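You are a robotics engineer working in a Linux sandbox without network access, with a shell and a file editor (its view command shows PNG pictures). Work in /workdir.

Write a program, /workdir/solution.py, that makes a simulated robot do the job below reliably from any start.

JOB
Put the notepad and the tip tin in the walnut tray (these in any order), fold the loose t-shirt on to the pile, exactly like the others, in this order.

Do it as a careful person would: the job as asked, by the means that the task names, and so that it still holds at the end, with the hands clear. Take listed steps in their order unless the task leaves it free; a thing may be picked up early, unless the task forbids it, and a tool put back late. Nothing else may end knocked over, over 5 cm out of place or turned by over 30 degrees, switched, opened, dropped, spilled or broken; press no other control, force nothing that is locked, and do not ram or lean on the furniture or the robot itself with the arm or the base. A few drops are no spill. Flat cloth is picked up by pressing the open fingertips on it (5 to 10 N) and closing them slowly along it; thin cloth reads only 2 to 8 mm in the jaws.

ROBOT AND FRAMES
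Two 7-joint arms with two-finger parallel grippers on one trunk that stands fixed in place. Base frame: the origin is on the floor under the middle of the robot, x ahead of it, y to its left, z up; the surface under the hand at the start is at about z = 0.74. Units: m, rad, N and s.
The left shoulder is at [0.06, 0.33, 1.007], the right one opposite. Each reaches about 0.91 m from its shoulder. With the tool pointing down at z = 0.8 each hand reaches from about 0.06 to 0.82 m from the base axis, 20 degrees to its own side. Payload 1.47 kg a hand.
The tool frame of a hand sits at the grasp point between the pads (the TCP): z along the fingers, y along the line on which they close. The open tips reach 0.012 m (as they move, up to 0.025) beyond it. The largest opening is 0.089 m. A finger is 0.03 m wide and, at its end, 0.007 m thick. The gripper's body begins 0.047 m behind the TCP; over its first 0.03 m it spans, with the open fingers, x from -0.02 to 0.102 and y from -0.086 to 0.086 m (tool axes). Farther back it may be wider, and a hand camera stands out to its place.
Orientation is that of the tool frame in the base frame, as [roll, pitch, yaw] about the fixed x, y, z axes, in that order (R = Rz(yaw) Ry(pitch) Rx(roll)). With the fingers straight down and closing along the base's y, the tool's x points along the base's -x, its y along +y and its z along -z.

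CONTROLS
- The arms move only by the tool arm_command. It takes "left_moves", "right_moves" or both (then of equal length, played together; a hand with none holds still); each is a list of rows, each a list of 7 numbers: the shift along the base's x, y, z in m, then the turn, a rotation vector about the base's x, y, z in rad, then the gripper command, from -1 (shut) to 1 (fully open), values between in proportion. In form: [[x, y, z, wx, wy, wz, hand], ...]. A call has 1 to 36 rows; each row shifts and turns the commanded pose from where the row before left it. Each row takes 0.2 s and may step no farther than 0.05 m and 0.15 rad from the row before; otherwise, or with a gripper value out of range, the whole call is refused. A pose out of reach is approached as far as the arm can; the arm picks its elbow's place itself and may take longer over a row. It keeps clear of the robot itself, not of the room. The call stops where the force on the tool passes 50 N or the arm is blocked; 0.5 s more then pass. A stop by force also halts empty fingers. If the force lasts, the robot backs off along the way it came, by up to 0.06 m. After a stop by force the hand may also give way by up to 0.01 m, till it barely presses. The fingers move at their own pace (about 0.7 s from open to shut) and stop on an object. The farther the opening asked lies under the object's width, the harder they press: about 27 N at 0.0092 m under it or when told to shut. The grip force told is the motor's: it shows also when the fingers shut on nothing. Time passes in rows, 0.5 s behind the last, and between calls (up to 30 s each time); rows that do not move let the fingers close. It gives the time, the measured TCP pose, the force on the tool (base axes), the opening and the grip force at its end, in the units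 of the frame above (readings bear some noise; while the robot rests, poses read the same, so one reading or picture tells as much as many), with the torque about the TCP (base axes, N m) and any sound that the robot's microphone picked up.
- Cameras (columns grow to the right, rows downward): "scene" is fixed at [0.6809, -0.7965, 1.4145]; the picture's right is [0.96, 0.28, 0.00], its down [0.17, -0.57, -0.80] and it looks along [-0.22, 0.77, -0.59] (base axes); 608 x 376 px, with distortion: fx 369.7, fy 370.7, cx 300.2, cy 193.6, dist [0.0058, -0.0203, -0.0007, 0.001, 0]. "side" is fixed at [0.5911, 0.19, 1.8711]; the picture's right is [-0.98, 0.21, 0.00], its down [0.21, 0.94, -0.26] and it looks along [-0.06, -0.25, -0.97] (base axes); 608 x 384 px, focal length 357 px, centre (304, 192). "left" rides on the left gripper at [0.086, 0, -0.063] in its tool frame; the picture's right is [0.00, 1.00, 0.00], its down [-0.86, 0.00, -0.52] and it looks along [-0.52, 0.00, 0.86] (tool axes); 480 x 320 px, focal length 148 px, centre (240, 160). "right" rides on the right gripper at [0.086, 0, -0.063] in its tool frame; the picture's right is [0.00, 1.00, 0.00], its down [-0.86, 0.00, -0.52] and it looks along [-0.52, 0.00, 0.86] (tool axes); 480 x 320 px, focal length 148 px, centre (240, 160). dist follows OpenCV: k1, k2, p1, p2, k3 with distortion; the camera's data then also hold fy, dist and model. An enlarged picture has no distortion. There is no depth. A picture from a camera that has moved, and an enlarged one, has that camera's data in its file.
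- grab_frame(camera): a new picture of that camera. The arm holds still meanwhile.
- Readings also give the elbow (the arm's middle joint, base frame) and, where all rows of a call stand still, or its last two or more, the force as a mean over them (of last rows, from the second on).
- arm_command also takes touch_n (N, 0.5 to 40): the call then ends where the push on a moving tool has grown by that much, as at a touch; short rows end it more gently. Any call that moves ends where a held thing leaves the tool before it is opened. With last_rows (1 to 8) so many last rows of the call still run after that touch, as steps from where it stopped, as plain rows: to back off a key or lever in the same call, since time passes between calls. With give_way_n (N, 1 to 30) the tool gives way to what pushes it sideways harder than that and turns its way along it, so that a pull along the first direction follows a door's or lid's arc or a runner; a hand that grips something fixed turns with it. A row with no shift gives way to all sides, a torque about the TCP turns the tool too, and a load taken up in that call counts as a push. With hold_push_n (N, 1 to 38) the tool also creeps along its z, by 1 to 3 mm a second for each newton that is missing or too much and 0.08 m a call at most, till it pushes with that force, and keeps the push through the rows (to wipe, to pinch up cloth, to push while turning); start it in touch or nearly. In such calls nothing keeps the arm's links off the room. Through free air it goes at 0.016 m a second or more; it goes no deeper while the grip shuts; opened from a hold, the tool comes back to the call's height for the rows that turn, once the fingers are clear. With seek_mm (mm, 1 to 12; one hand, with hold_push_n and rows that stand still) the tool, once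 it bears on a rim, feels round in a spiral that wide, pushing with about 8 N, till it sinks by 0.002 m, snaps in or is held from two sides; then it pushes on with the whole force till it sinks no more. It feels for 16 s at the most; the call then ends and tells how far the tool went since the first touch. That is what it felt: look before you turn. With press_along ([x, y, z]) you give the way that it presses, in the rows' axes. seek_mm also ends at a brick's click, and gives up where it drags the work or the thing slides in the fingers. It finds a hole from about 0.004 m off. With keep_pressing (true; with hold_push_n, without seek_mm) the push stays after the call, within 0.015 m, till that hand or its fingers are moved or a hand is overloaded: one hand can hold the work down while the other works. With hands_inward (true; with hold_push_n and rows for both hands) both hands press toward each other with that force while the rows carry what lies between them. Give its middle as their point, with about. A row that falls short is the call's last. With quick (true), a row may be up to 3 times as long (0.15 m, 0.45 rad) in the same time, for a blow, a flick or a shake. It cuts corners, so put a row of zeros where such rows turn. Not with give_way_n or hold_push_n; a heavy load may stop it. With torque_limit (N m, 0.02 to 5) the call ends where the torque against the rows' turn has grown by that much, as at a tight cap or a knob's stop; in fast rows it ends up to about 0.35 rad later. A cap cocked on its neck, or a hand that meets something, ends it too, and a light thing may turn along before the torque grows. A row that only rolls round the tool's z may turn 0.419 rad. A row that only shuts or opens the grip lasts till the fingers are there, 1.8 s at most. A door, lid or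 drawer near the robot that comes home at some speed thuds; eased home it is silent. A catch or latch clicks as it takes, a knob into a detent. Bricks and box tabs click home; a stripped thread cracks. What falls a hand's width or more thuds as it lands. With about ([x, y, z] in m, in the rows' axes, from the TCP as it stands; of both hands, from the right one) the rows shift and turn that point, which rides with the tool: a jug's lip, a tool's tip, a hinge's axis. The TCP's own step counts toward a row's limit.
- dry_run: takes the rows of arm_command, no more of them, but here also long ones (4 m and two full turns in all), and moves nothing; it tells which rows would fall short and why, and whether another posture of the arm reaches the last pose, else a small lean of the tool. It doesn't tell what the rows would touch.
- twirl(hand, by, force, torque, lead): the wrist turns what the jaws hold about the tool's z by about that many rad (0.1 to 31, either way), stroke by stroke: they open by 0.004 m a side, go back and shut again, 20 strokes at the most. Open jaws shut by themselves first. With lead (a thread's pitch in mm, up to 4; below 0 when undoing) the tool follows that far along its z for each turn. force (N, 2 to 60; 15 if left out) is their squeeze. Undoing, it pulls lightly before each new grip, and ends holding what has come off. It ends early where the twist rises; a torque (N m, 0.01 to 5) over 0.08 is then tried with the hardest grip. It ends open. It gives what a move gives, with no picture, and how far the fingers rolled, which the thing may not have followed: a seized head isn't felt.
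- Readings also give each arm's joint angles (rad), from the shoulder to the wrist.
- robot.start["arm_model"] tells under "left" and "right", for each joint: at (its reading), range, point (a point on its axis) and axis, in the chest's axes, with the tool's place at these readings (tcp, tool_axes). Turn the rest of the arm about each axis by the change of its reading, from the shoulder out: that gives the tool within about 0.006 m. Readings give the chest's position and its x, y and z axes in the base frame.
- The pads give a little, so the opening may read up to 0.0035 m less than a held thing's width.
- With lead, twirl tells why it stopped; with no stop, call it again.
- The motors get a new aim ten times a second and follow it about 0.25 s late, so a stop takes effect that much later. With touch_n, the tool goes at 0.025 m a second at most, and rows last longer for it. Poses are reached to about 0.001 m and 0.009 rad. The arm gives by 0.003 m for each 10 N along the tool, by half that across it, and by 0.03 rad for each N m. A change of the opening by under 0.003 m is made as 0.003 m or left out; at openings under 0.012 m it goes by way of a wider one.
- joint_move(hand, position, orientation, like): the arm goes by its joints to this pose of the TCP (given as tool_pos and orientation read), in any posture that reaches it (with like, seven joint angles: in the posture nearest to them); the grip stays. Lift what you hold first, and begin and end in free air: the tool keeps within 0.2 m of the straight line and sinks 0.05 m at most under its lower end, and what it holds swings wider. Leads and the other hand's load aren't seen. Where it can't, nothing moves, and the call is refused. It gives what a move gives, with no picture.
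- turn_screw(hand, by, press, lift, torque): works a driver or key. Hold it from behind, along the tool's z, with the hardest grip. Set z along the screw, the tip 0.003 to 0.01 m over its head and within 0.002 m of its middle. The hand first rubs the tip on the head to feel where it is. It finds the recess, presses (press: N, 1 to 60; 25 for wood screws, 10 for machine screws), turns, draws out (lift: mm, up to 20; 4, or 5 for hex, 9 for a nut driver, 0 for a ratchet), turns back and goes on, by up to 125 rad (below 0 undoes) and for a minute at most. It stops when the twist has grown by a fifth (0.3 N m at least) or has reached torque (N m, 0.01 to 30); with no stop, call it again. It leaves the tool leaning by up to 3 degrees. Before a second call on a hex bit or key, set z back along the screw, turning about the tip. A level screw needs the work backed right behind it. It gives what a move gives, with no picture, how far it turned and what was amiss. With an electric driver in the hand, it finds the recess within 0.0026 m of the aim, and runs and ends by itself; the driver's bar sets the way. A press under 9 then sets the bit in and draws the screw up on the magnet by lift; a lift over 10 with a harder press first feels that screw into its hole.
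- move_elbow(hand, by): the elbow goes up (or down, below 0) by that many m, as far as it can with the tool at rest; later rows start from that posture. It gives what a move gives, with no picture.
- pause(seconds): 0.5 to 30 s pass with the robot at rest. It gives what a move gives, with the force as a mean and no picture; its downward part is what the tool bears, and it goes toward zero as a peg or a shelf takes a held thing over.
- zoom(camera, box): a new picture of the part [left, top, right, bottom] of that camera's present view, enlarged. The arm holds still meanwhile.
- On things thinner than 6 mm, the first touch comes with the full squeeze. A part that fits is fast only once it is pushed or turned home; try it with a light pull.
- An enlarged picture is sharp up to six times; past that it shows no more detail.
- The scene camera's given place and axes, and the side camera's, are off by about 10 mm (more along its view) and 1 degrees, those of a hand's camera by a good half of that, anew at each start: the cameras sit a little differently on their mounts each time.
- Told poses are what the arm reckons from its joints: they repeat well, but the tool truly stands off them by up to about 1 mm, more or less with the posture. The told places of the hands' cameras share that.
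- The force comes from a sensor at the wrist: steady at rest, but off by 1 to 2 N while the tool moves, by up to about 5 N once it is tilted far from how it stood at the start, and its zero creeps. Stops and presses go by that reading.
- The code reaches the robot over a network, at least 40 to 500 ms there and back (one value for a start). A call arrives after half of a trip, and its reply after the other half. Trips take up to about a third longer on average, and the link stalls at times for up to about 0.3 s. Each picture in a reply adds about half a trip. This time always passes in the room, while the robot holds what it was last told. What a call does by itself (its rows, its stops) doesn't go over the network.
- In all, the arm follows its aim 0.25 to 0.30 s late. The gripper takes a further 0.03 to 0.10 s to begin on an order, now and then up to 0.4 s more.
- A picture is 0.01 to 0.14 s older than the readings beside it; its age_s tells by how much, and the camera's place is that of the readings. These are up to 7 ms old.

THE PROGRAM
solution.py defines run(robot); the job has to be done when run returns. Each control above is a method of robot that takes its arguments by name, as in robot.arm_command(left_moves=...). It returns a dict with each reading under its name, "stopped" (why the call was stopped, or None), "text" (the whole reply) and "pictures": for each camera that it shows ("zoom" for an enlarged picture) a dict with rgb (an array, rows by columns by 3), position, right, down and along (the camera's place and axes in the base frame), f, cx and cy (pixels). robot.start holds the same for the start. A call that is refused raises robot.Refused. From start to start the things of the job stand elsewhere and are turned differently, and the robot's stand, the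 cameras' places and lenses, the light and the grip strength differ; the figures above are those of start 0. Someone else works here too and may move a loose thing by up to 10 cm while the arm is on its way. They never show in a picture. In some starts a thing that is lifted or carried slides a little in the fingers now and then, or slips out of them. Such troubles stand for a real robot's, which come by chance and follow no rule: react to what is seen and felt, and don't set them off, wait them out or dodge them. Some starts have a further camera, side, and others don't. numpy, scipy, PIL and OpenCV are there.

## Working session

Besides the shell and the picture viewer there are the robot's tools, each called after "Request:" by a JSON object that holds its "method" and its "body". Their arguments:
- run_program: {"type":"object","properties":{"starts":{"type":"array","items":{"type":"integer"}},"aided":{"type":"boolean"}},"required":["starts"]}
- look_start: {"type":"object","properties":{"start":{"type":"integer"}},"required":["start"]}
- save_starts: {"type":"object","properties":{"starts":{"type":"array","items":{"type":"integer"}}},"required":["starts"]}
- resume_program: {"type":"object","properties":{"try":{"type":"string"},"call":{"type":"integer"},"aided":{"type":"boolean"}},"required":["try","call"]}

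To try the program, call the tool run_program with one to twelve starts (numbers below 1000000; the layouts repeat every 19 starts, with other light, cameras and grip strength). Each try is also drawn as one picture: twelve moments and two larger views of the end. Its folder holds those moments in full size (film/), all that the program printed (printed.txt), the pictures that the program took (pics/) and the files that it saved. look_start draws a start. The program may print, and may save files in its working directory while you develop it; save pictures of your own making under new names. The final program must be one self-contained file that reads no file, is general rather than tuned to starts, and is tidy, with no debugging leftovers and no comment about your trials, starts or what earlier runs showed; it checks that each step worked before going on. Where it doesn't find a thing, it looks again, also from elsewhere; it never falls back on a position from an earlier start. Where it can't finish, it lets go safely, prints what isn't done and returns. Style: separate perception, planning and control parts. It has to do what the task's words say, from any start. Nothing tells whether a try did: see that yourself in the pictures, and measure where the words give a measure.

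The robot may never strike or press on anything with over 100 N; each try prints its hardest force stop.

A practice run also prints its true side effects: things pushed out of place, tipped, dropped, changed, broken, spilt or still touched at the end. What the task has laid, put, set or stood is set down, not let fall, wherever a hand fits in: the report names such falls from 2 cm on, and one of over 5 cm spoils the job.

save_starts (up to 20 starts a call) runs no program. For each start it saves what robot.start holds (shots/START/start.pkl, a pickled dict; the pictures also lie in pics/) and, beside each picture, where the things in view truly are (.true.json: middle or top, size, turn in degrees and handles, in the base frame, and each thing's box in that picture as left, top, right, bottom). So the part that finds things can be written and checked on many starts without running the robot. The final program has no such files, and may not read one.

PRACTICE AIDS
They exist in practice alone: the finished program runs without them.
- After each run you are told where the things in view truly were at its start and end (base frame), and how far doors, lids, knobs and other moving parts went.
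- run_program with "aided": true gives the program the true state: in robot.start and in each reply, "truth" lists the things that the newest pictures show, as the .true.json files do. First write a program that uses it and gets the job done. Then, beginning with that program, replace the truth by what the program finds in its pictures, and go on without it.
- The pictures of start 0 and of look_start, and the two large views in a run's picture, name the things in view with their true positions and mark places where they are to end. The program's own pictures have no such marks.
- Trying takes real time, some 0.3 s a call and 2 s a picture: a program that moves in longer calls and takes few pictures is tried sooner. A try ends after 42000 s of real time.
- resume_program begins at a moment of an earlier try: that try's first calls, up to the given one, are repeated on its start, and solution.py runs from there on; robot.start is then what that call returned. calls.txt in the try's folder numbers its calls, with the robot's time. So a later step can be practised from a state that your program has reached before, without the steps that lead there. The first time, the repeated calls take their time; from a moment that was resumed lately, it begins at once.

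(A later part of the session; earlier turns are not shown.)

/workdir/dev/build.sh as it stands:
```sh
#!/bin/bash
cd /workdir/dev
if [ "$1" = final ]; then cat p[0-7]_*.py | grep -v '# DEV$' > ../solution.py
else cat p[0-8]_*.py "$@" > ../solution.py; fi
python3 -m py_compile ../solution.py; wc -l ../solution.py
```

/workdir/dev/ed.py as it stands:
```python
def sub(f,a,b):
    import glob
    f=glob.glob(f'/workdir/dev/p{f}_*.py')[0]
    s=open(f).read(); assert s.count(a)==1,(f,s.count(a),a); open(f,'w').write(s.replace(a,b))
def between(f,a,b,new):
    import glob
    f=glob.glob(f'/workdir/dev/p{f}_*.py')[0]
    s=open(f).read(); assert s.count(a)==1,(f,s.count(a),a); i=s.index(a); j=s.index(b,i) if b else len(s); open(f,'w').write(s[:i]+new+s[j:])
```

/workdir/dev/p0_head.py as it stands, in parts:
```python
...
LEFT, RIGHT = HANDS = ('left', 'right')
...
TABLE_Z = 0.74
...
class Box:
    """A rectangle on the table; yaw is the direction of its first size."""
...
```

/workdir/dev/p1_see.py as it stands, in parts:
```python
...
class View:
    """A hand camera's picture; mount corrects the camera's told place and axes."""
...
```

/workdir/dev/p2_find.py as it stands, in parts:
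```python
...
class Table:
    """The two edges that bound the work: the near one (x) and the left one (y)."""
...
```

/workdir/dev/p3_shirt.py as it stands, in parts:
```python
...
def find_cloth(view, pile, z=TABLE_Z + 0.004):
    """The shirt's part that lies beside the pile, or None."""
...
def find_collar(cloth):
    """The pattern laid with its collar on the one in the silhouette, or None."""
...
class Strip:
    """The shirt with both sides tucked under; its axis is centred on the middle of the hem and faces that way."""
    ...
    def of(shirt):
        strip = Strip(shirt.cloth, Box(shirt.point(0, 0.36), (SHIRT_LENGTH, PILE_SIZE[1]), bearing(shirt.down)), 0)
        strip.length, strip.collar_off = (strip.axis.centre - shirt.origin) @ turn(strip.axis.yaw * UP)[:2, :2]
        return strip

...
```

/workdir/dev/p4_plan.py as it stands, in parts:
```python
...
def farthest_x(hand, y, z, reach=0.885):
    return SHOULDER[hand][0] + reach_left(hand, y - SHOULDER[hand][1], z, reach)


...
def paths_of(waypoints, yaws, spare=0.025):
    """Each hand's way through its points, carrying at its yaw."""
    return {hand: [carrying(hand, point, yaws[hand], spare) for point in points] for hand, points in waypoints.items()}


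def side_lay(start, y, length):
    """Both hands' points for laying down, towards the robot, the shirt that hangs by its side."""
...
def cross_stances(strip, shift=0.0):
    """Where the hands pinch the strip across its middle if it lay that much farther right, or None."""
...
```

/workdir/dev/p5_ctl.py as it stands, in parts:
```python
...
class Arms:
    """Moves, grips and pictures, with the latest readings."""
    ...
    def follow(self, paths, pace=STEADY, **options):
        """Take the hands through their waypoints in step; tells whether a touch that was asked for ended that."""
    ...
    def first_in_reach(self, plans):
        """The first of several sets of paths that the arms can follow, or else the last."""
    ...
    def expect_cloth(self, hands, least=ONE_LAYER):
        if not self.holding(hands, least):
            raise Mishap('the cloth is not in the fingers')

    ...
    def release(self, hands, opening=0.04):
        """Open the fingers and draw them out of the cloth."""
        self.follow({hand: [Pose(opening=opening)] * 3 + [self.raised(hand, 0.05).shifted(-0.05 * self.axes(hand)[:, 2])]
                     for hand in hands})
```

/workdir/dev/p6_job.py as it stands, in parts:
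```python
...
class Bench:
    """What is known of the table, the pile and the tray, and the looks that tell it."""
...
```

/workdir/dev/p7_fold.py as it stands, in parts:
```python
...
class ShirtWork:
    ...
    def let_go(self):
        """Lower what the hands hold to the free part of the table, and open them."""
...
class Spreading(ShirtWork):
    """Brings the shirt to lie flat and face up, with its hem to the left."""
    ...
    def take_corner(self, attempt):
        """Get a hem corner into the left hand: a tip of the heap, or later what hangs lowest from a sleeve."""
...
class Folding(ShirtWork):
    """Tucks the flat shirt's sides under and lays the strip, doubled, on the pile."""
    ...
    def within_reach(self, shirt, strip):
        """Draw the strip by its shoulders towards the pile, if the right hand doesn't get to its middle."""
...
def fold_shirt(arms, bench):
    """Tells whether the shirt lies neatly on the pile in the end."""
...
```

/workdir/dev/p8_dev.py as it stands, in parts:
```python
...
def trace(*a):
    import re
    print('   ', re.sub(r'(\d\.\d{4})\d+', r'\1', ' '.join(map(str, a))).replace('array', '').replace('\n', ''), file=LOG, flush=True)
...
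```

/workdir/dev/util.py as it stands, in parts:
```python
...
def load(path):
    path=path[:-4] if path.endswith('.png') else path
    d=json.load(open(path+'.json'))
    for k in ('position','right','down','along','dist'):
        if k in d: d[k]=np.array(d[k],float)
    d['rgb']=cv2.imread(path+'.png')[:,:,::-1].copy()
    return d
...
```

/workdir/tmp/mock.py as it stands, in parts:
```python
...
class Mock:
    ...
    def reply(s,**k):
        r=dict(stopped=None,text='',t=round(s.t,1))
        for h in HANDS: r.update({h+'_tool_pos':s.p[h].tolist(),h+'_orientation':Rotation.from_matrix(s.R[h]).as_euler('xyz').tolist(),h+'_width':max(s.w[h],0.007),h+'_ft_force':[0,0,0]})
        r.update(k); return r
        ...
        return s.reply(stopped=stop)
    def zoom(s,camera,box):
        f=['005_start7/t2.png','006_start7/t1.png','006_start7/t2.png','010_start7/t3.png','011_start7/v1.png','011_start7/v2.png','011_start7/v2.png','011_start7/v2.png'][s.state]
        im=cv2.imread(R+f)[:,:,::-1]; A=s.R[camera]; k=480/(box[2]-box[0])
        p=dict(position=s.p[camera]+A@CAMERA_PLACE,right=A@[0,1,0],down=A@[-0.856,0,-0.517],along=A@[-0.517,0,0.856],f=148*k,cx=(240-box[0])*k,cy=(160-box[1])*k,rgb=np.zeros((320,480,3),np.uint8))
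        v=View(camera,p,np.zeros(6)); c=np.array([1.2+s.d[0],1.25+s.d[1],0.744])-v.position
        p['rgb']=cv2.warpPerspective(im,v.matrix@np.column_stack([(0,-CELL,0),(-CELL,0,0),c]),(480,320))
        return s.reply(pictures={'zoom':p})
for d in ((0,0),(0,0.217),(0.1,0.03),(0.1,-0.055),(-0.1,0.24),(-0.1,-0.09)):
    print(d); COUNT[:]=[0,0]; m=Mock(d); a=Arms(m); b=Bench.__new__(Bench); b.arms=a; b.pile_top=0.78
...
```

```bash
cd /workdir; cut -c1-250 runs/016_start0/air.txt | awk '{k=$1" "$2" "$3; if ($1=="cross" && k==p && $0 !~ / ok$/) next; p=k; print}' | head -90
```

```text
7 [[-0.56, -0.16, 0.49, 1.41, 0.09, 1.62, -0.05], [-0.04, -0.43, 0.3, 1.96, 0.06, 1.34, 0.25]]
   line+diag 1.6 end 0.75 16 ok
   side 1.6 0.540 12 ok
   line+diag -1.6 end 0.75 16 ok
   side -1.6 0.540 11 ok
  shift 0.0 [(array([0.61, 0.33]), 0.05, 0.0), (array([0.44, 0.32]), 0.15, 0.3)]
   cross 0.045 0.3 0.205 14 ok
  shift 0.0 [(array([0.6 , 0.33]), 0.05, 0.0), (array([0.46, 0.33]), 0.05, 0.45)]
   cross 0.06 0.0 0.205 14 ok
10 [[-0.26, -0.27, 0.45, 1.5, 0.07, 1.63, 0.21], [-0.26, -0.68, 0.2, 2.13, 0.15, 1.43, -0.09]]
   line+diag 1.6 end 0.70 16 ok
   side 1.6 0.540 12 ok
   line+diag -1.6 end 0.70 16 ok
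   side -1.6 0.540 11 ok
  shift 0.0 [(array([0.56, 0.22]), 0.05, 0.0), (array([0.39, 0.21]), 0.05, 0.25)]
   cross 0.045 0.3 0.205 14 ok
  shift 0.0 [(array([0.55, 0.22]), 0.05, 0.0), (array([0.41, 0.21]), 0.05, 0.25)]
   cross 0.06 0.0 0.205 15 ok
2 [[0.05, 0.09, 0.19, 1.15, -0.08, 1.66, 0.22], [-0.33, -0.33, 0.35, 1.88, 0.11, 1.32, 0.0]]
   line+diag 1.6 end 0.80 16 ok
   side 1.6 0.532 12 ok
   line+diag -1.6 end 0.80 16 ok
   side -1.6 0.532 11 ok
  shift 0.0 [(array([0.66, 0.24]), 0.05, 0.0), (array([0.49, 0.23]), 0.05, 0.25)]
   cross 0.045 0.3 0.205 16 ok
  shift 0.0 [(array([0.65, 0.24]), 0.05, 0.0), (array([0.51, 0.24]), 0.05, 0.25)]
   cross 0.06 0.0 0.205 15 ('left hand : row 10 (row 10: the arm is stretched; short by 0.012 m and 0.052 rad; another posture of the arm reaches the last pose)', [[0.77, -0.23, 1.17], [0.77, -0.37, 1.17]])
   cross 0.06 0.0 0.193 15 ok
3 [[0.09, 0.26, 0.01, 0.92, -0.03, 1.71, 0.09], [-0.31, -0.12, 0.44, 1.69, 0.02, 1.32, 0.12]]
   line+diag 1.6 end 0.83 16 ok
   side 1.6 0.469 12 ok
   line+diag -1.6 end 0.83 16 ok
   side -1.6 0.469 11 ok
  shift 0.0 [(array([0.64, 0.29]), 0.05, 0.0), (array([0.47, 0.28]), 0.05, 0.25)]
   cross 0.045 0.3 0.205 17 ok
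  shift 0.0 [(array([0.63, 0.29]), 0.05, 0.0), (array([0.49, 0.29]), 0.05, 0.25)]
   cross 0.06 0.0 0.205 16 ('left hand : row 11 (row 11: the arm is stretched; short by 0.01 m and 0.052 rad; another posture of the arm reaches the last pose)', [[0.82, -0.16, 1.17], [0.83, -0.3, 1.17]])
   cross 0.06 0.0 0.193 16 ok
8 [[-0.02, 0.26, -0.03, 0.92, 0.02, 1.71, -0.04], [0.2, -0.03, 0.15, 1.6, -0.08, 1.34, 0.36]]
   line+diag 1.6 end 0.79 16 ok
   side 1.6 0.436 12 ok
   line+diag -1.6 end 0.79 16 ok
   side -1.6 0.436 11 ok
  shift 0.0 [(array([0.61, 0.36]), 0.05, 0.0), (array([0.44, 0.35]), 0.25, 0.45)]
   cross 0.045 0.3 0.205 17 ok
  shift 0.0 [(array([0.6 , 0.36]), 0.05, 0.0), (array([0.46, 0.35]), 0.25, 0.5)]
   cross 0.06 0.0 0.205 17 ok
17 [[-0.01, -0.23, -0.53, 1.45, 0.01, 1.67, -0.54], [0.04, -0.19, 0.84, 1.68, -0.05, 1.43, 0.89]]
   line+diag 1.6 end 0.59 16 ok
   side 1.6 0.468 12 ("right hand : row 12 (row 12: the arm would meet the robot's body; short by 0.028 m and 0.0 rad; no clear posture reaches the last pose from here)", [[0.18, 0.29, 0.78], [0.13, 0.87, 0.78]])
   side 1.6 0.453 11 ("right hand : row 10, 11 (row 10: the arm would meet the robot's body; short by 0.012 m and 0.0 rad; no clear posture reaches the last pose from here)", [[0.19, 0.29, 0.79], [0.15, 0.87, 0.81]])
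   side 1.6 0.438 11 ("right hand : row 10, 11 (row 10: the arm would meet the robot's body; short by 0.026 m and 0.017 rad; no clear posture reaches the last pose from here)", [[0.18, 0.29, 0.79], [0.14, 0.87, 0.81]])
   side 1.6 0.423 11 ("right hand : row 10, 11 (row 10: the arm would meet the robot's body; short by 0.039 m and 0.017 rad; no clear posture reaches the last pose from here)", [[0.16, 0.29, 0.79], [0.12, 0.87, 0.81]])
   side 1.6 0.408 11 ("right hand : row 10, 11 (row 10: the arm would meet the robot's body; short by 0.054 m and 0.035 rad; no clear posture reaches the last pose from here)", [[0.15, 0.29, 0.79], [0.11, 0.87, 0.81]])
   side 1.6 0.393 11 ('left hand : row 10 (row 10: the arm would meet the other arm; short by 0.031 m and 0.0 rad; another posture of the arm reaches the last pose) right hand : row 10 (row 10: the arm would meet the other ', [[0.13, 0.29, 0.79], [0.
   side 1.6 0.378 11 ('left hand : row 10 (row 10: the arm would meet the other arm; short by 0.031 m and 0.0 rad; another posture of the arm reaches the last pose) right hand : row 10 (row 10: the arm would meet the other ', [[0.12, 0.29, 0.79], [0.
   line+diag -1.6 end 0.59 16 ok
   side -1.6 0.468 11 ("right hand : row 11 (row 11: the arm would meet the robot's body; short by 0.028 m and 0.0 rad; no clear posture reaches the last pose from here)", [[0.18, 0.29, 0.78], [0.13, 0.87, 0.78]])
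   side -1.6 0.453 10 ("right hand : row 9, 10 (row 9: the arm would meet the robot's body; short by 0.012 m and 0.0 rad; no clear posture reaches the last pose from here)", [[0.19, 0.29, 0.79], [0.15, 0.87, 0.81]])
   side -1.6 0.438 10 ("right hand : row 9, 10 (row 9: the arm would meet the robot's body; short by 0.026 m and 0.017 rad; no clear posture reaches the last pose from here)", [[0.18, 0.29, 0.79], [0.14, 0.87, 0.81]])
   side -1.6 0.423 10 ("right hand : row 9, 10 (row 9: the arm would meet the robot's body; short by 0.039 m and 0.017 rad; no clear posture reaches the last pose from here)", [[0.16, 0.29, 0.79], [0.12, 0.87, 0.81]])
   side -1.6 0.408 10 ("right hand : row 9, 10 (row 9: the arm would meet the robot's body; short by 0.054 m and 0.035 rad; no clear posture reaches the last pose from here)", [[0.15, 0.29, 0.79], [0.11, 0.87, 0.81]])
   side -1.6 0.393 10 ('left hand : row 9 (row 9: the arm would meet the other arm; short by 0.031 m and 0.0 rad; another posture of the arm reaches the last pose) right hand : row 9 (row 9: the arm would meet the other arm;', [[0.13, 0.29, 0.79], [0
   side -1.6 0.378 10 ('left hand : row 9 (row 9: the arm would meet the other arm; short by 0.031 m and 0.0 rad; another posture of the arm reaches the last pose) right hand : row 9 (row 9: the arm would meet the other arm;', [[0.12, 0.29, 0.79], [0
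  shift 0.14 [(array([0.45, 0.4 ]), 0.05, 0.0), (array([0.28, 0.4 ]), 0.35, 0.34)]
   cross 0.045 0.3 0.205 13 ok
  shift 0.14 [(array([0.43, 0.4 ]), 0.05, 0.0), (array([0.29, 0.4 ]), 0.25, 0.45)]
   cross 0.06 0.0 0.205 13 ok
14 [[-0.39, 0.05, -0.09, 1.2, 0.12, 1.67, -0.45], [-0.0, 0.01, 0.82, 1.54, -0.19, 1.42, 0.83]]
   line+diag 1.6 end 0.69 16 ok
   side 1.6 0.402 12 ok
   line+diag -1.6 end 0.69 16 ok
   side -1.6 0.402 11 ok
  shift 0.12 [(array([0.48, 0.39]), 0.05, 0.0), (array([0.31, 0.38]), 0.15, 0.42)]
   cross 0.045 0.3 0.205 14 ok
  shift 0.12 [(array([0.47, 0.39]), 0.05, 0.0), (array([0.33, 0.38]), 0.25, 0.37)]
   cross 0.06 0.0 0.205 14 ok
13 [[-0.15, -0.44, 0.3, 1.65, 0.09, 1.66, 0.16], [-0.34, -0.86, 0.24, 2.22, 0.22, 1.52, -0.15]]
   line+diag 1.6 end 0.65 16 ok
   side 1.6 0.540 12 ok
   line+diag -1.6 end 0.65 16 ok
   side -1.6 0.540 11 ok
  shift 0.0 [(array([0.51, 0.24]), 0.05, 0.0), (array([0.34, 0.23]), 0.05, 0.25)]
   cross 0.045 0.3 0.205 14 ok
  shift 0.0 [(array([0.5 , 0.24]), 0.05, 0.0), (array([0.36, 0.23]), 0.05, 0.25)]
   cross 0.06 0.0 0.205 14 ok
```

```bash
cd /workdir/dev; cat > ../tmp/ed4.py <<'E'
import sys; sys.path.insert(0,'/workdir/dev')
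from ed import *
between(4,'def side_lay(','def cross_stances(','''def side_lay(table, y, length, reach):
    """Both hands' points for laying down, towards the robot, the shirt that hangs by its side."""
    def point(hand, x, height):
        own_y = y if hand == RIGHT else y + length
        return min(x, farthest_x(hand, own_y, TABLE_Z + height, reach)), own_y, TABLE_Z + height

    start = min(point(RIGHT, table.near + 0.525, 0.43)[0], point(LEFT, table.near + 0.525, 0.48)[0])
    end = max(start - 0.455, table.near - 0.02, 0.225)
    # (share of the way out, the right hand's height, how much nearer and higher the left one is)
    steps = ((1, 0.55, 0, 0.05), (1, 0.43, 0, 0.05), (0.57, 0.23, 0.02, 0.04), (0.07, 0.053, 0.04, 0.015), (0, 0.043, 0.045, 0))
    return {RIGHT: [point(RIGHT, end + share * (start - end), z) for share, z, _, _ in steps],
            LEFT: [point(LEFT, end + share * (start - end) - dx, z + dz) for share, z, dx, dz in steps]}


''')
between(7,"        farthest = min(self.near + 0.54","        arms.expect_cloth(HANDS)\n        arms.release(HANDS)\n\n\nclass Folding","""        trace('side', length)  # DEV
        arms.follow(arms.first_in_reach(paths_of(side_lay(self.bench.table, y, length, reach), yaws)
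                                        for reach in np.arange(0.895, 0.82, -0.012)))
""")
E
python3 ../tmp/ed4.py; ./build.sh; cd ..; python3 - <<'E'
s=open('tmp/mock.py').read()
s=s.replace("    def zoom(s,camera,box):","    def dry_run(s,**k): return dict(text='',stopped=None)\n    def grab_frame(s,camera): return s.reply()\n    def zoom(s,camera,box):")
i=s.index("        f=['005_start7"); j=s.index("for d in (")
s=s[:i]+'''        k=pickle.load(open(R+f'014_start10/'+SEQ.pop(0)+'.pkl','rb')); s.arms.mounts=k['mounts']
        return s.reply(pictures={'zoom':k['picture']})
k=pickle.load(open(R+'014_start10/k10_before.pkl','rb'))
SEQ='k02_see k02_see k03_line k04_diag k05_line k06_diag k07_see k08_see k09_see k10_before k11_see k12_after'.split()
m=Mock(0); a=m.arms=Arms(m); a.mounts=k['mounts']; b=Bench.__new__(Bench); b.arms=a; b.pile_top=0.78; b.pile=Box(**k['pile']); b.table=Table(**k['table'])
print(fold_shirt(a,b), m.t, SEQ)
s=Spreading(a,b)
for att,seq in ((1,'k07_see k07_see k06_diag k06_diag'),(2,'k11_see k04_diag k04_diag'),(1,'k11_see k04_diag k04_diag k05_line k05_line')):
    SEQ=seq.split(); s.take_corner(att); print(SEQ); s.let_go()
F=Folding(a,b); c=find_cloth(View('left',pickle.load(open(R+'014_start10/k09_see.pkl','rb'))['picture'],k['mounts']['left']),b.pile); sh=find_collar(c); st=Strip.of(sh)
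st.axis.centre=st.axis.centre+0; SEQ=['k09_see']; cs=cross_stances; cross_stances=lambda s,x=0: x>0.01 and cs(s,x); print(F.within_reach(sh,st).axis, st.axis)
'''
open('tmp/mock.py','w').write(s)
E
python3 tmp/mock.py; grep -v '^[0-9]' tmp/mk/log.txt | cut -c1-200 | head -50
```

```text
1438 ../solution.py
True 146.0000000000004 []
[]
[]
[]
Box(centre=array([0.455, 0.537]), size=(0.68, 0.286), yaw=1.621394533651497) Box(centre=array([0.454, 0.538]), size=(0.68, 0.286), yaw=1.624803624560588)
    KEEP 1 see call 4 None
    tip [0.456 0.403] Stance(xy=([0.453, 0.227]), yaw=1.1727, lean=0.0)
    KEEP 2 line call 13 None
    diagonal 0.765 -0.1390 0.6999
    dry ok
    KEEP 3 diag call 23 None
    KEEP 4 line call 27 None
    diagonal 0.765 -0.1390 0.6999
    dry ok
    KEEP 5 diag call 37 None
    left at [0.251 0.683] shoulder 1.0 logo 0.8717 yaw 1.5707
    shoulder Stance(xy=([0.34 , 0.131]), yaw=0.8411, lean=0.0)
    side 0.6003
    dry ok
    KEEP 6 see call 49 None
    shirt [ 0.488 -0.141] [[-0.998  0.024] [-0.043  0.992]] logo 1.0517 flat True collar 1.00 far shoulder 1.00 far side 1.00 hem 1.00
    tuck 0.129 0.1230 {'left': Stance(xy=([0.337, 0.515]), yaw=1.6138, lean=0.0), 'right': Stance(xy=([ 0.357, -0.086]), yaw=1.6138, lean=0.0)}
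    KEEP 7 see call 60 None
    shirt [ 0.457 -0.144] [[-0.996  0.02 ] [-0.046  1.003]] logo 1.0364 flat True collar 1.00 far shoulder 1.00 far side 1.00 hem 1.00
    near fold [0.124 0.124]
    tuck -0.1395 -0.1293 {'left': Stance(xy=([0.556, 0.514]), yaw=1.6170, lean=0.0), 'right': Stance(xy=([ 0.594, -0.094]), yaw=1.6170, lean=0.0)}
    KEEP 8 see call 71 None
    strip Box(centre=([0.454, 0.538]), size=(0.68, 0.286), yaw=1.6248) 0.6825 [[0.138 0.136 0.134 0.133 0.129 0.131 0.134 0.14 ] [0.136 0.137 0.135 0.135 0.132 0.13  0.134 0.139]]
    shift 0.0
    cross {'left': Stance(xy=([0.559, 0.226]), yaw=0.0540, lean=0.0), 'right': Stance(xy=([0.383, 0.216]), yaw=0.0540, lean=0.25)}
    KEEP 9 before call 72 None
    tilt 0.0
    SNAP call 80 None
    tilt 0.5
    SNAP call 82 None
    tilt 0.3
    SNAP call 84 None
    dry ok
    gap 0.2080 out [ 0.205 -0.001  0.39 ] [ 0.803 -0.299 -0.516] [ 0.254  0.522 -0.814]
    SNAP call 87 None
    KEEP 10 see call 93 None
    KEEP 11 after call 94 None
    KEEP 12 see call 98 None
    tip [ 0.79  -0.047] Stance(xy=([0.762, 0.129]), yaw=0.9589, lean=0.25)
    KEEP 13 see call 111 None
    tip [ 0.702 -0.155] Stance(xy=([ 0.695, -0.136]), yaw=-0.8452, lean=0.3500)
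    KEEP 14 see call 121 None
    KEEP 15 see call 132 None
    tip [ 0.708 -0.127] Stance(xy=([ 0.707, -0.109]), yaw=-0.8211, lean=0.3000)
    KEEP 16 see call 142 None
    KEEP 17 see call 153 None
    tip [ 0.708 -0.127] Stance(xy=([ 0.707, -0.109]), yaw=-0.8211, lean=0.3000)
    KEEP 18 see call 166 None
    tip [ 0.456 -0.127] Stance(xy=([0.359, 0.185]), yaw=-0.9864, lean=0.0)
    shift 0.02
```

Request:
{"method": "run_program", "body": {"starts": [0,1,2,3,5,7,8,10,13,14,17,18], "aided": true}}

```text
start 0: the program ran to its end; ended at 212 s after 138 calls; force stops 0; side effects: none; picture: runs/017_start0/film.png
truly, at the start (base frame, m): notepad middle [0.392, -0.128, 0.787], turned -78.0 degrees; walnut tray top [0.76, -0.24, 0.744], turned -90.0 degrees; tip tin middle [0.499, -0.213, 0.797], turned -92.0 degrees; staff t-shirt middle [0.502, 0.355, 0.784], its own corners (two of the hem, then the upper outer ends) [[0.535, 0.293, 0.741], [0.464, 0.491, 0.748], [0.542, 0.425, 0.741], [0.545, 0.385, 0.741]], the middle of its top edge [0.548, 0.444, 0.741], 14% lying open; folded red t-shirt middle [0.45, -0.175, 0.769], turned -91.0 degrees; folded red t-shirt middle [0.456, -0.185, 0.749], turned -94.0 degrees
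truly, at the end (base frame, m): notepad middle [0.763, -0.2, 0.752], turned -91.0 degrees; walnut tray top [0.76, -0.24, 0.744], turned -90.0 degrees; tip tin middle [0.763, -0.291, 0.762], turned -92.0 degrees; staff t-shirt middle [0.536, 0.285, 0.762], its own corners (two of the hem, then the upper outer ends) [[0.391, 0.394, 0.747], [0.4, 0.371, 0.774], [0.426, 0.468, 0.741], [0.75, 0.032, 0.766]], the middle of its top edge [0.422, 0.193, 0.742], 32% lying open; folded red t-shirt middle [0.45, -0.175, 0.769], turned -91.0 degrees; folded red t-shirt middle [0.456, -0.185, 0.749], turned -94.0 degrees
t-shirt: a hand does not get along its way
t-shirt: a hand does not get along its way
Not done: the t-shirt folded on the pile

start 1: the program ran to its end; ended at 223 s after 138 calls; force stops 0; side effects: none; picture: runs/017_start1/film.png
truly, at the start (base frame, m): notepad middle [0.454, -0.257, 0.787], turned -81.0 degrees; walnut tray top [0.81, -0.39, 0.744], turned -90.0 degrees; tip tin middle [0.556, -0.347, 0.797], turned -95.0 degrees; staff t-shirt middle [0.551, 0.187, 0.784], its own corners (two of the hem, then the upper outer ends) [[0.576, 0.122, 0.741], [0.532, 0.328, 0.748], [0.601, 0.251, 0.741], [0.598, 0.212, 0.741]], the middle of its top edge [0.609, 0.269, 0.741], 14% lying open; folded red t-shirt middle [0.509, -0.306, 0.769], turned -94.0 degrees; folded red t-shirt middle [0.514, -0.32, 0.749], turned -97.0 degrees
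truly, at the end (base frame, m): notepad middle [0.812, -0.35, 0.752], turned -91.0 degrees; walnut tray top [0.81, -0.39, 0.744], turned -90.0 degrees; tip tin middle [0.812, -0.44, 0.762], turned -96.0 degrees; staff t-shirt middle [0.622, 0.118, 0.76], its own corners (two of the hem, then the upper outer ends) [[0.52, 0.184, 0.747], [0.497, 0.201, 0.818], [0.455, 0.26, 0.741], [0.727, -0.1, 0.754]], the middle of its top edge [0.664, -0.055, 0.742], 23% lying open; folded red t-shirt middle [0.509, -0.306, 0.769], turned -94.0 degrees; folded red t-shirt middle [0.514, -0.32, 0.749], turned -97.0 degrees
t-shirt: a hand does not get along its way
t-shirt: a hand does not get along its way
Not done: the t-shirt folded on the pile

start 2: the program ran to its end; ended at 327 s after 185 calls; force stops 0; side effects: none; picture: runs/017_start2/film.png
truly, at the start (base frame, m): notepad middle [0.508, -0.243, 0.787], turned -79.0 degrees; walnut tray top [0.86, -0.34, 0.744], turned -90.0 degrees; tip tin middle [0.614, -0.328, 0.797], turned -93.0 degrees; staff t-shirt middle [0.54, 0.253, 0.784], its own corners (two of the hem, then the upper outer ends) [[0.543, 0.183, 0.741], [0.566, 0.392, 0.748], [0.607, 0.298, 0.741], [0.592, 0.262, 0.741]], the middle of its top edge [0.621, 0.313, 0.741], 14% lying open; folded red t-shirt middle [0.565, -0.29, 0.769], turned -92.0 degrees; folded red t-shirt middle [0.571, -0.301, 0.749], turned -94.0 degrees
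truly, at the end (base frame, m): notepad middle [0.86, -0.3, 0.752], turned -90.0 degrees; walnut tray top [0.86, -0.34, 0.744], turned -90.0 degrees; tip tin middle [0.859, -0.39, 0.762], turned -97.0 degrees; staff t-shirt middle [0.685, 0.313, 0.745], its own corners (two of the hem, then the upper outer ends) [[0.841, -0.097, 0.751], [0.592, 0.224, 0.742], [0.829, 0.701, 0.744], [0.423, 0.149, 0.741]], the middle of its top edge [0.512, 0.504, 0.742], 66% lying open
t-shirt: the cloth is not in the fingers
t-shirt: the left hand is not at the near hem corner
Not done: the t-shirt folded on the pile

start 3: the program ran to its end; ended at 306 s after 177 calls; force stops 0; side effects: none; picture: runs/017_start3/film.png
truly, at the start (base frame, m): notepad middle [0.548, -0.219, 0.787], turned -71.0 degrees; walnut tray top [0.91, -0.29, 0.744], turned -90.0 degrees; tip tin middle [0.665, -0.288, 0.797], turned -85.0 degrees; staff t-shirt middle [0.605, 0.286, 0.784], its own corners (two of the hem, then the upper outer ends) [[0.617, 0.217, 0.741], [0.614, 0.427, 0.748], [0.666, 0.339, 0.741], [0.656, 0.301, 0.741]], the middle of its top edge [0.678, 0.355, 0.741], 14% lying open; decaf box middle [0.47, -0.93, 0.761], turned -95.0 degrees
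truly, at the end (base frame, m): notepad middle [0.913, -0.249, 0.752], turned -91.0 degrees; walnut tray top [0.91, -0.29, 0.744], turned -90.0 degrees; tip tin middle [0.908, -0.338, 0.762], turned -85.0 degrees; staff t-shirt middle [0.581, 0.082, 0.774], its own corners (two of the hem, then the upper outer ends) [[0.567, 0.14, 0.757], [0.433, 0.118, 0.746], [0.495, 0.068, 0.741], [0.711, 0.101, 0.741]], the middle of its top edge [0.589, 0.016, 0.748], 17% lying open; folded red t-shirt middle [0.612, -0.26, 0.769], turned -84.0 degrees; folded red t-shirt middle [0.617, -0.259, 0.749], turned -86.0 degrees
t-shirt: the cloth is not in the fingers
letting go: a move ended early (stopped in row 9 (left hand): the held thing left the tool; the commanded pose is now the measured one)
t-shirt: a hand does not get along its way
Not done: the t-shirt folded on the pile

start 5: the program ran to its end; ended at 382 s after 202 calls; force stops 0; side effects: none; picture: runs/017_start5/film.png
truly, at the start (base frame, m): notepad middle [0.337, -0.218, 0.787], turned -77.0 degrees; walnut tray top [0.71, -0.29, 0.744], turned -90.0 degrees; tip tin middle [0.447, -0.299, 0.797], turned -91.0 degrees; staff t-shirt middle [0.451, 0.334, 0.784], its own corners (two of the hem, then the upper outer ends) [[0.434, 0.267, 0.741], [0.514, 0.461, 0.748], [0.528, 0.36, 0.741], [0.503, 0.329, 0.741]], the middle of its top edge [0.545, 0.37, 0.741], 14% lying open; folded red t-shirt middle [0.397, -0.263, 0.769], turned -89.0 degrees; folded red t-shirt middle [0.403, -0.271, 0.749], turned -92.0 degrees
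truly, at the end (base frame, m): notepad middle [0.711, -0.25, 0.752], turned -91.0 degrees; walnut tray top [0.71, -0.29, 0.744], turned -90.0 degrees; tip tin middle [0.714, -0.339, 0.762], turned -91.0 degrees; staff t-shirt middle [0.378, -0.008, 0.784], its own corners (two of the hem, then the upper outer ends) [[0.332, 0.102, 0.742], [0.308, -0.077, 0.742], [0.346, -0.039, 0.753], [0.384, 0.178, 0.743]], the middle of its top edge [0.325, -0.073, 0.741], 14% lying open
t-shirt: a hand does not get along its way
t-shirt: the cloth is not in the fingers
letting go: a move ended early (stopped in row 14 (left hand): the held thing left the tool; the commanded pose is now the measured one)
Not done: the t-shirt folded on the pile

start 7: the program ran to its end; ended at 336 s after 152 calls; force stops 0; side effects: none; picture: runs/017_start7/film.png
truly, at the start (base frame, m): notepad middle [0.454, -0.162, 0.787], turned -74.0 degrees; walnut tray top [0.81, -0.29, 0.744], turned -90.0 degrees; tip tin middle [0.566, -0.238, 0.797], turned -88.0 degrees; staff t-shirt middle [0.454, 0.269, 0.784], its own corners (two of the hem, then the upper outer ends) [[0.465, 0.201, 0.741], [0.464, 0.41, 0.748], [0.516, 0.322, 0.741], [0.505, 0.284, 0.741]], the middle of its top edge [0.527, 0.338, 0.741], 14% lying open; folded red t-shirt middle [0.515, -0.204, 0.769], turned -87.0 degrees; folded red t-shirt middle [0.52, -0.209, 0.749], turned -89.0 degrees
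truly, at the end (base frame, m): notepad middle [0.813, -0.248, 0.752], turned -90.0 degrees; walnut tray top [0.81, -0.29, 0.744], turned -90.0 degrees; tip tin middle [0.811, -0.34, 0.762], turned -87.0 degrees; staff t-shirt middle [0.624, 0.386, 0.745], its own corners (two of the hem, then the upper outer ends) [[0.766, -0.028, 0.756], [0.507, 0.293, 0.746], [0.77, 0.779, 0.742], [0.384, 0.22, 0.741]], the middle of its top edge [0.448, 0.582, 0.742], 65% lying open
t-shirt: the first tuck spoilt it
t-shirt: the left hand is not at the near hem corner
Not done: the t-shirt folded on the pile

start 8: the program ran to its end; ended at 227 s after 139 calls; force stops 0; side effects: none; picture: runs/017_start8/film.png
truly, at the start (base frame, m): notepad middle [0.553, -0.123, 0.787], turned -78.0 degrees; walnut tray top [0.91, -0.19, 0.744], turned -90.0 degrees; tip tin middle [0.661, -0.206, 0.797], turned -92.0 degrees; staff t-shirt middle [0.601, 0.444, 0.784], its own corners (two of the hem, then the upper outer ends) [[0.621, 0.378, 0.741], [0.59, 0.585, 0.748], [0.654, 0.505, 0.741], [0.649, 0.466, 0.741]], the middle of its top edge [0.663, 0.523, 0.741], 14% lying open; decaf box middle [0.47, -0.83, 0.761], turned -95.0 degrees
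truly, at the end (base frame, m): notepad middle [0.907, -0.148, 0.752], turned -90.0 degrees; walnut tray top [0.91, -0.19, 0.744], turned -90.0 degrees; tip tin middle [0.909, -0.238, 0.762], turned -92.0 degrees; staff t-shirt middle [0.684, 0.276, 0.758], its own corners (two of the hem, then the upper outer ends) [[0.496, 0.404, 0.747], [0.588, 0.398, 0.763], [0.52, 0.391, 0.741], [0.667, -0.001, 0.753]], the middle of its top edge [0.718, 0.073, 0.742], 30% lying open; folded red t-shirt middle [0.612, -0.169, 0.769], turned -90.0 degrees; folded red t-shirt middle [0.618, -0.178, 0.749], turned -93.0 degrees
t-shirt: a hand does not get along its way
t-shirt: a hand does not get along its way
Not done: the t-shirt folded on the pile

start 10: the program ran to its end; ended at 292 s after 154 calls; force stops 0; side effects: none; picture: runs/017_start10/film.png
truly, at the start (base frame, m): notepad middle [0.397, -0.263, 0.787], turned -77.0 degrees; walnut tray top [0.76, -0.39, 0.744], turned -90.0 degrees; tip tin middle [0.506, -0.344, 0.797], turned -91.0 degrees; staff t-shirt middle [0.455, 0.106, 0.784], its own corners (two of the hem, then the upper outer ends) [[0.468, 0.038, 0.741], [0.458, 0.248, 0.748], [0.514, 0.162, 0.741], [0.505, 0.123, 0.741]], the middle of its top edge [0.525, 0.178, 0.741], 14% lying open; folded red t-shirt middle [0.457, -0.308, 0.769], turned -89.0 degrees; folded red t-shirt middle [0.463, -0.316, 0.749], turned -92.0 degrees; walnut tray middle [0.76, -0.39, 0.751], turned -90.0 degrees
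truly, at the end (base frame, m): notepad middle [0.763, -0.349, 0.752], turned -90.0 degrees; walnut tray top [0.76, -0.39, 0.744], turned -90.0 degrees; tip tin middle [0.768, -0.439, 0.762], turned -91.0 degrees; staff t-shirt middle [0.435, -0.296, 0.79], its own corners (two of the hem, then the upper outer ends) [[0.563, -0.178, 0.79], [0.578, -0.354, 0.792], [0.513, -0.3, 0.784], [0.558, -0.283, 0.786]], the middle of its top edge [0.621, -0.303, 0.781], 31% lying open; folded red t-shirt middle [0.457, -0.308, 0.769], turned -89.0 degrees; folded red t-shirt middle [0.463, -0.316, 0.749], turned -92.0 degrees
Done.

start 13: the program ran to its end; ended at 299 s after 169 calls; force stops 1, the hardest at 61 N; side effects: none; picture: runs/017_start13/film.png
truly, at the start (base frame, m): notepad middle [0.347, -0.257, 0.787], turned -73.0 degrees; walnut tray top [0.71, -0.29, 0.744], turned -90.0 degrees; tip tin middle [0.461, -0.332, 0.797], turned -87.0 degrees; staff t-shirt middle [0.472, 0.293, 0.784], its own corners (two of the hem, then the upper outer ends) [[0.453, 0.226, 0.741], [0.539, 0.418, 0.748], [0.55, 0.316, 0.741], [0.524, 0.285, 0.741]], the middle of its top edge [0.567, 0.326, 0.741], 13% lying open; folded red t-shirt middle [0.409, -0.299, 0.769], turned -86.0 degrees; folded red t-shirt middle [0.414, -0.303, 0.749], turned -89.0 degrees
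truly, at the end (base frame, m): notepad middle [0.711, -0.251, 0.752], turned -90.0 degrees; walnut tray top [0.71, -0.29, 0.744], turned -90.0 degrees; tip tin middle [0.713, -0.342, 0.762], turned -88.0 degrees; staff t-shirt middle [0.375, 0.136, 0.774], its own corners (two of the hem, then the upper outer ends) [[0.26, 0.117, 0.749], [0.324, 0.216, 0.8], [0.405, 0.042, 0.741], [0.344, 0.215, 0.741]], the middle of its top edge [0.405, 0.24, 0.788], 15% lying open; folded red t-shirt middle [0.409, -0.299, 0.769], turned -86.0 degrees; folded red t-shirt middle [0.414, -0.303, 0.749], turned -89.0 degrees
t-shirt: a move ended early (stopped in row 1 (left hand): the force on the tool passed its limit at 61 N (the readings are from after the stop) (hand on the other arm); the commanded pose is now the measured one)
t-shirt: a hand does not get along its way
Not done: the t-shirt folded on the pile

start 14: the program ran to its end; ended at 214 s after 138 calls; force stops 0; side effects: none; picture: runs/017_start14/film.png
truly, at the start (base frame, m): notepad middle [0.449, 0.057, 0.787], turned -76.0 degrees; walnut tray top [0.81, 0.01, 0.744], turned -90.0 degrees; tip tin middle [0.56, -0.023, 0.797], turned -90.0 degrees; staff t-shirt middle [0.511, 0.594, 0.784], its own corners (two of the hem, then the upper outer ends) [[0.525, 0.526, 0.741], [0.513, 0.736, 0.748], [0.569, 0.65, 0.741], [0.561, 0.612, 0.741]], the middle of its top edge [0.58, 0.667, 0.741], 14% lying open; folded red t-shirt middle [0.509, 0.013, 0.769], turned -89.0 degrees; folded red t-shirt middle [0.516, 0.006, 0.749], turned -91.0 degrees
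truly, at the end (base frame, m): notepad middle [0.815, 0.048, 0.752], turned -89.0 degrees; walnut tray top [0.81, 0.008, 0.744], turned -90.0 degrees; tip tin middle [0.812, -0.046, 0.762], turned -90.0 degrees; staff t-shirt middle [0.574, 0.429, 0.756], its own corners (two of the hem, then the upper outer ends) [[0.413, 0.553, 0.746], [0.481, 0.551, 0.771], [0.366, 0.625, 0.747], [0.728, 0.124, 0.743]], the middle of its top edge [0.458, 0.278, 0.742], 39% lying open; folded red t-shirt middle [0.509, 0.013, 0.769], turned -89.0 degrees; folded red t-shirt middle [0.516, 0.006, 0.749], turned -91.0 degrees
t-shirt: a hand does not get along its way
t-shirt: a hand does not get along its way
Not done: the t-shirt folded on the pile

start 17: the program ran to its end; ended at 192 s after 135 calls; force stops 0; side effects: none; picture: runs/017_start17/film.png
truly, at the start (base frame, m): notepad middle [0.359, 0.081, 0.787], turned -75.0 degrees; walnut tray top [0.71, 0.01, 0.744], turned -90.0 degrees; tip tin middle [0.471, 0.003, 0.797], turned -89.0 degrees; staff t-shirt middle [0.401, 0.6, 0.784], its own corners (two of the hem, then the upper outer ends) [[0.394, 0.531, 0.741], [0.448, 0.734, 0.748], [0.475, 0.635, 0.741], [0.454, 0.601, 0.741]], the middle of its top edge [0.49, 0.648, 0.741], 14% lying open; folded red t-shirt middle [0.42, 0.038, 0.769], turned -87.0 degrees; folded red t-shirt middle [0.425, 0.032, 0.749], turned -90.0 degrees
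truly, at the end (base frame, m): notepad middle [0.709, 0.05, 0.752], turned -90.0 degrees; walnut tray top [0.71, 0.01, 0.744], turned -90.0 degrees; tip tin middle [0.714, -0.039, 0.762], turned -89.0 degrees; staff t-shirt middle [0.422, 0.34, 0.77], its own corners (two of the hem, then the upper outer ends) [[0.371, 0.354, 0.742], [0.676, 0.523, 0.744], [0.263, 0.434, 0.741], [0.33, 0.396, 0.754]], the middle of its top edge [0.334, 0.278, 0.746], 25% lying open; folded red t-shirt middle [0.422, 0.038, 0.769], turned -87.0 degrees; folded red t-shirt middle [0.427, 0.033, 0.749], turned -90.0 degrees
notepad: a move ended early (stopped in row 4 (right hand): the held thing left the tool; the commanded pose is now the measured one)
t-shirt: a hand did not get to its place
t-shirt: a hand does not get along its way
Not done: the t-shirt folded on the pile

start 18: the program ran to its end; ended at 449 s after 218 calls; force stops 0; side effects: none; picture: runs/017_start18/film.png
truly, at the start (base frame, m): notepad middle [0.447, -0.186, 0.787], turned -80.0 degrees; walnut tray top [0.81, -0.29, 0.744], turned -90.0 degrees; tip tin middle [0.551, -0.273, 0.797], turned -94.0 degrees; staff t-shirt middle [0.556, 0.291, 0.784], its own corners (two of the hem, then the upper outer ends) [[0.579, 0.225, 0.741], [0.54, 0.431, 0.748], [0.607, 0.354, 0.741], [0.603, 0.314, 0.741]], the middle of its top edge [0.615, 0.372, 0.741], 14% lying open; folded red t-shirt middle [0.504, -0.234, 0.769], turned -93.0 degrees; folded red t-shirt middle [0.509, -0.246, 0.749], turned -95.0 degrees
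truly, at the end (base frame, m): notepad middle [0.811, -0.251, 0.752], turned -90.0 degrees; walnut tray top [0.81, -0.29, 0.744], turned -90.0 degrees; tip tin middle [0.812, -0.342, 0.762], turned -98.0 degrees; staff t-shirt middle [0.583, 0.267, 0.761], its own corners (two of the hem, then the upper outer ends) [[0.523, 0.289, 0.742], [0.783, -0.018, 0.754], [0.375, 0.226, 0.741], [0.66, 0.345, 0.742]], the middle of its top edge [0.509, 0.368, 0.753], 32% lying open; folded red t-shirt middle [0.504, -0.234, 0.769], turned -93.0 degrees; folded red t-shirt middle [0.509, -0.246, 0.749], turned -95.0 degrees
t-shirt: the cloth is not in the fingers
letting go: a move ended early (stopped in row 9 (right hand): the held thing left the tool; the commanded pose is now the measured one)
t-shirt: a hand does not get along its way
Not done: the t-shirt folded on the pile
```

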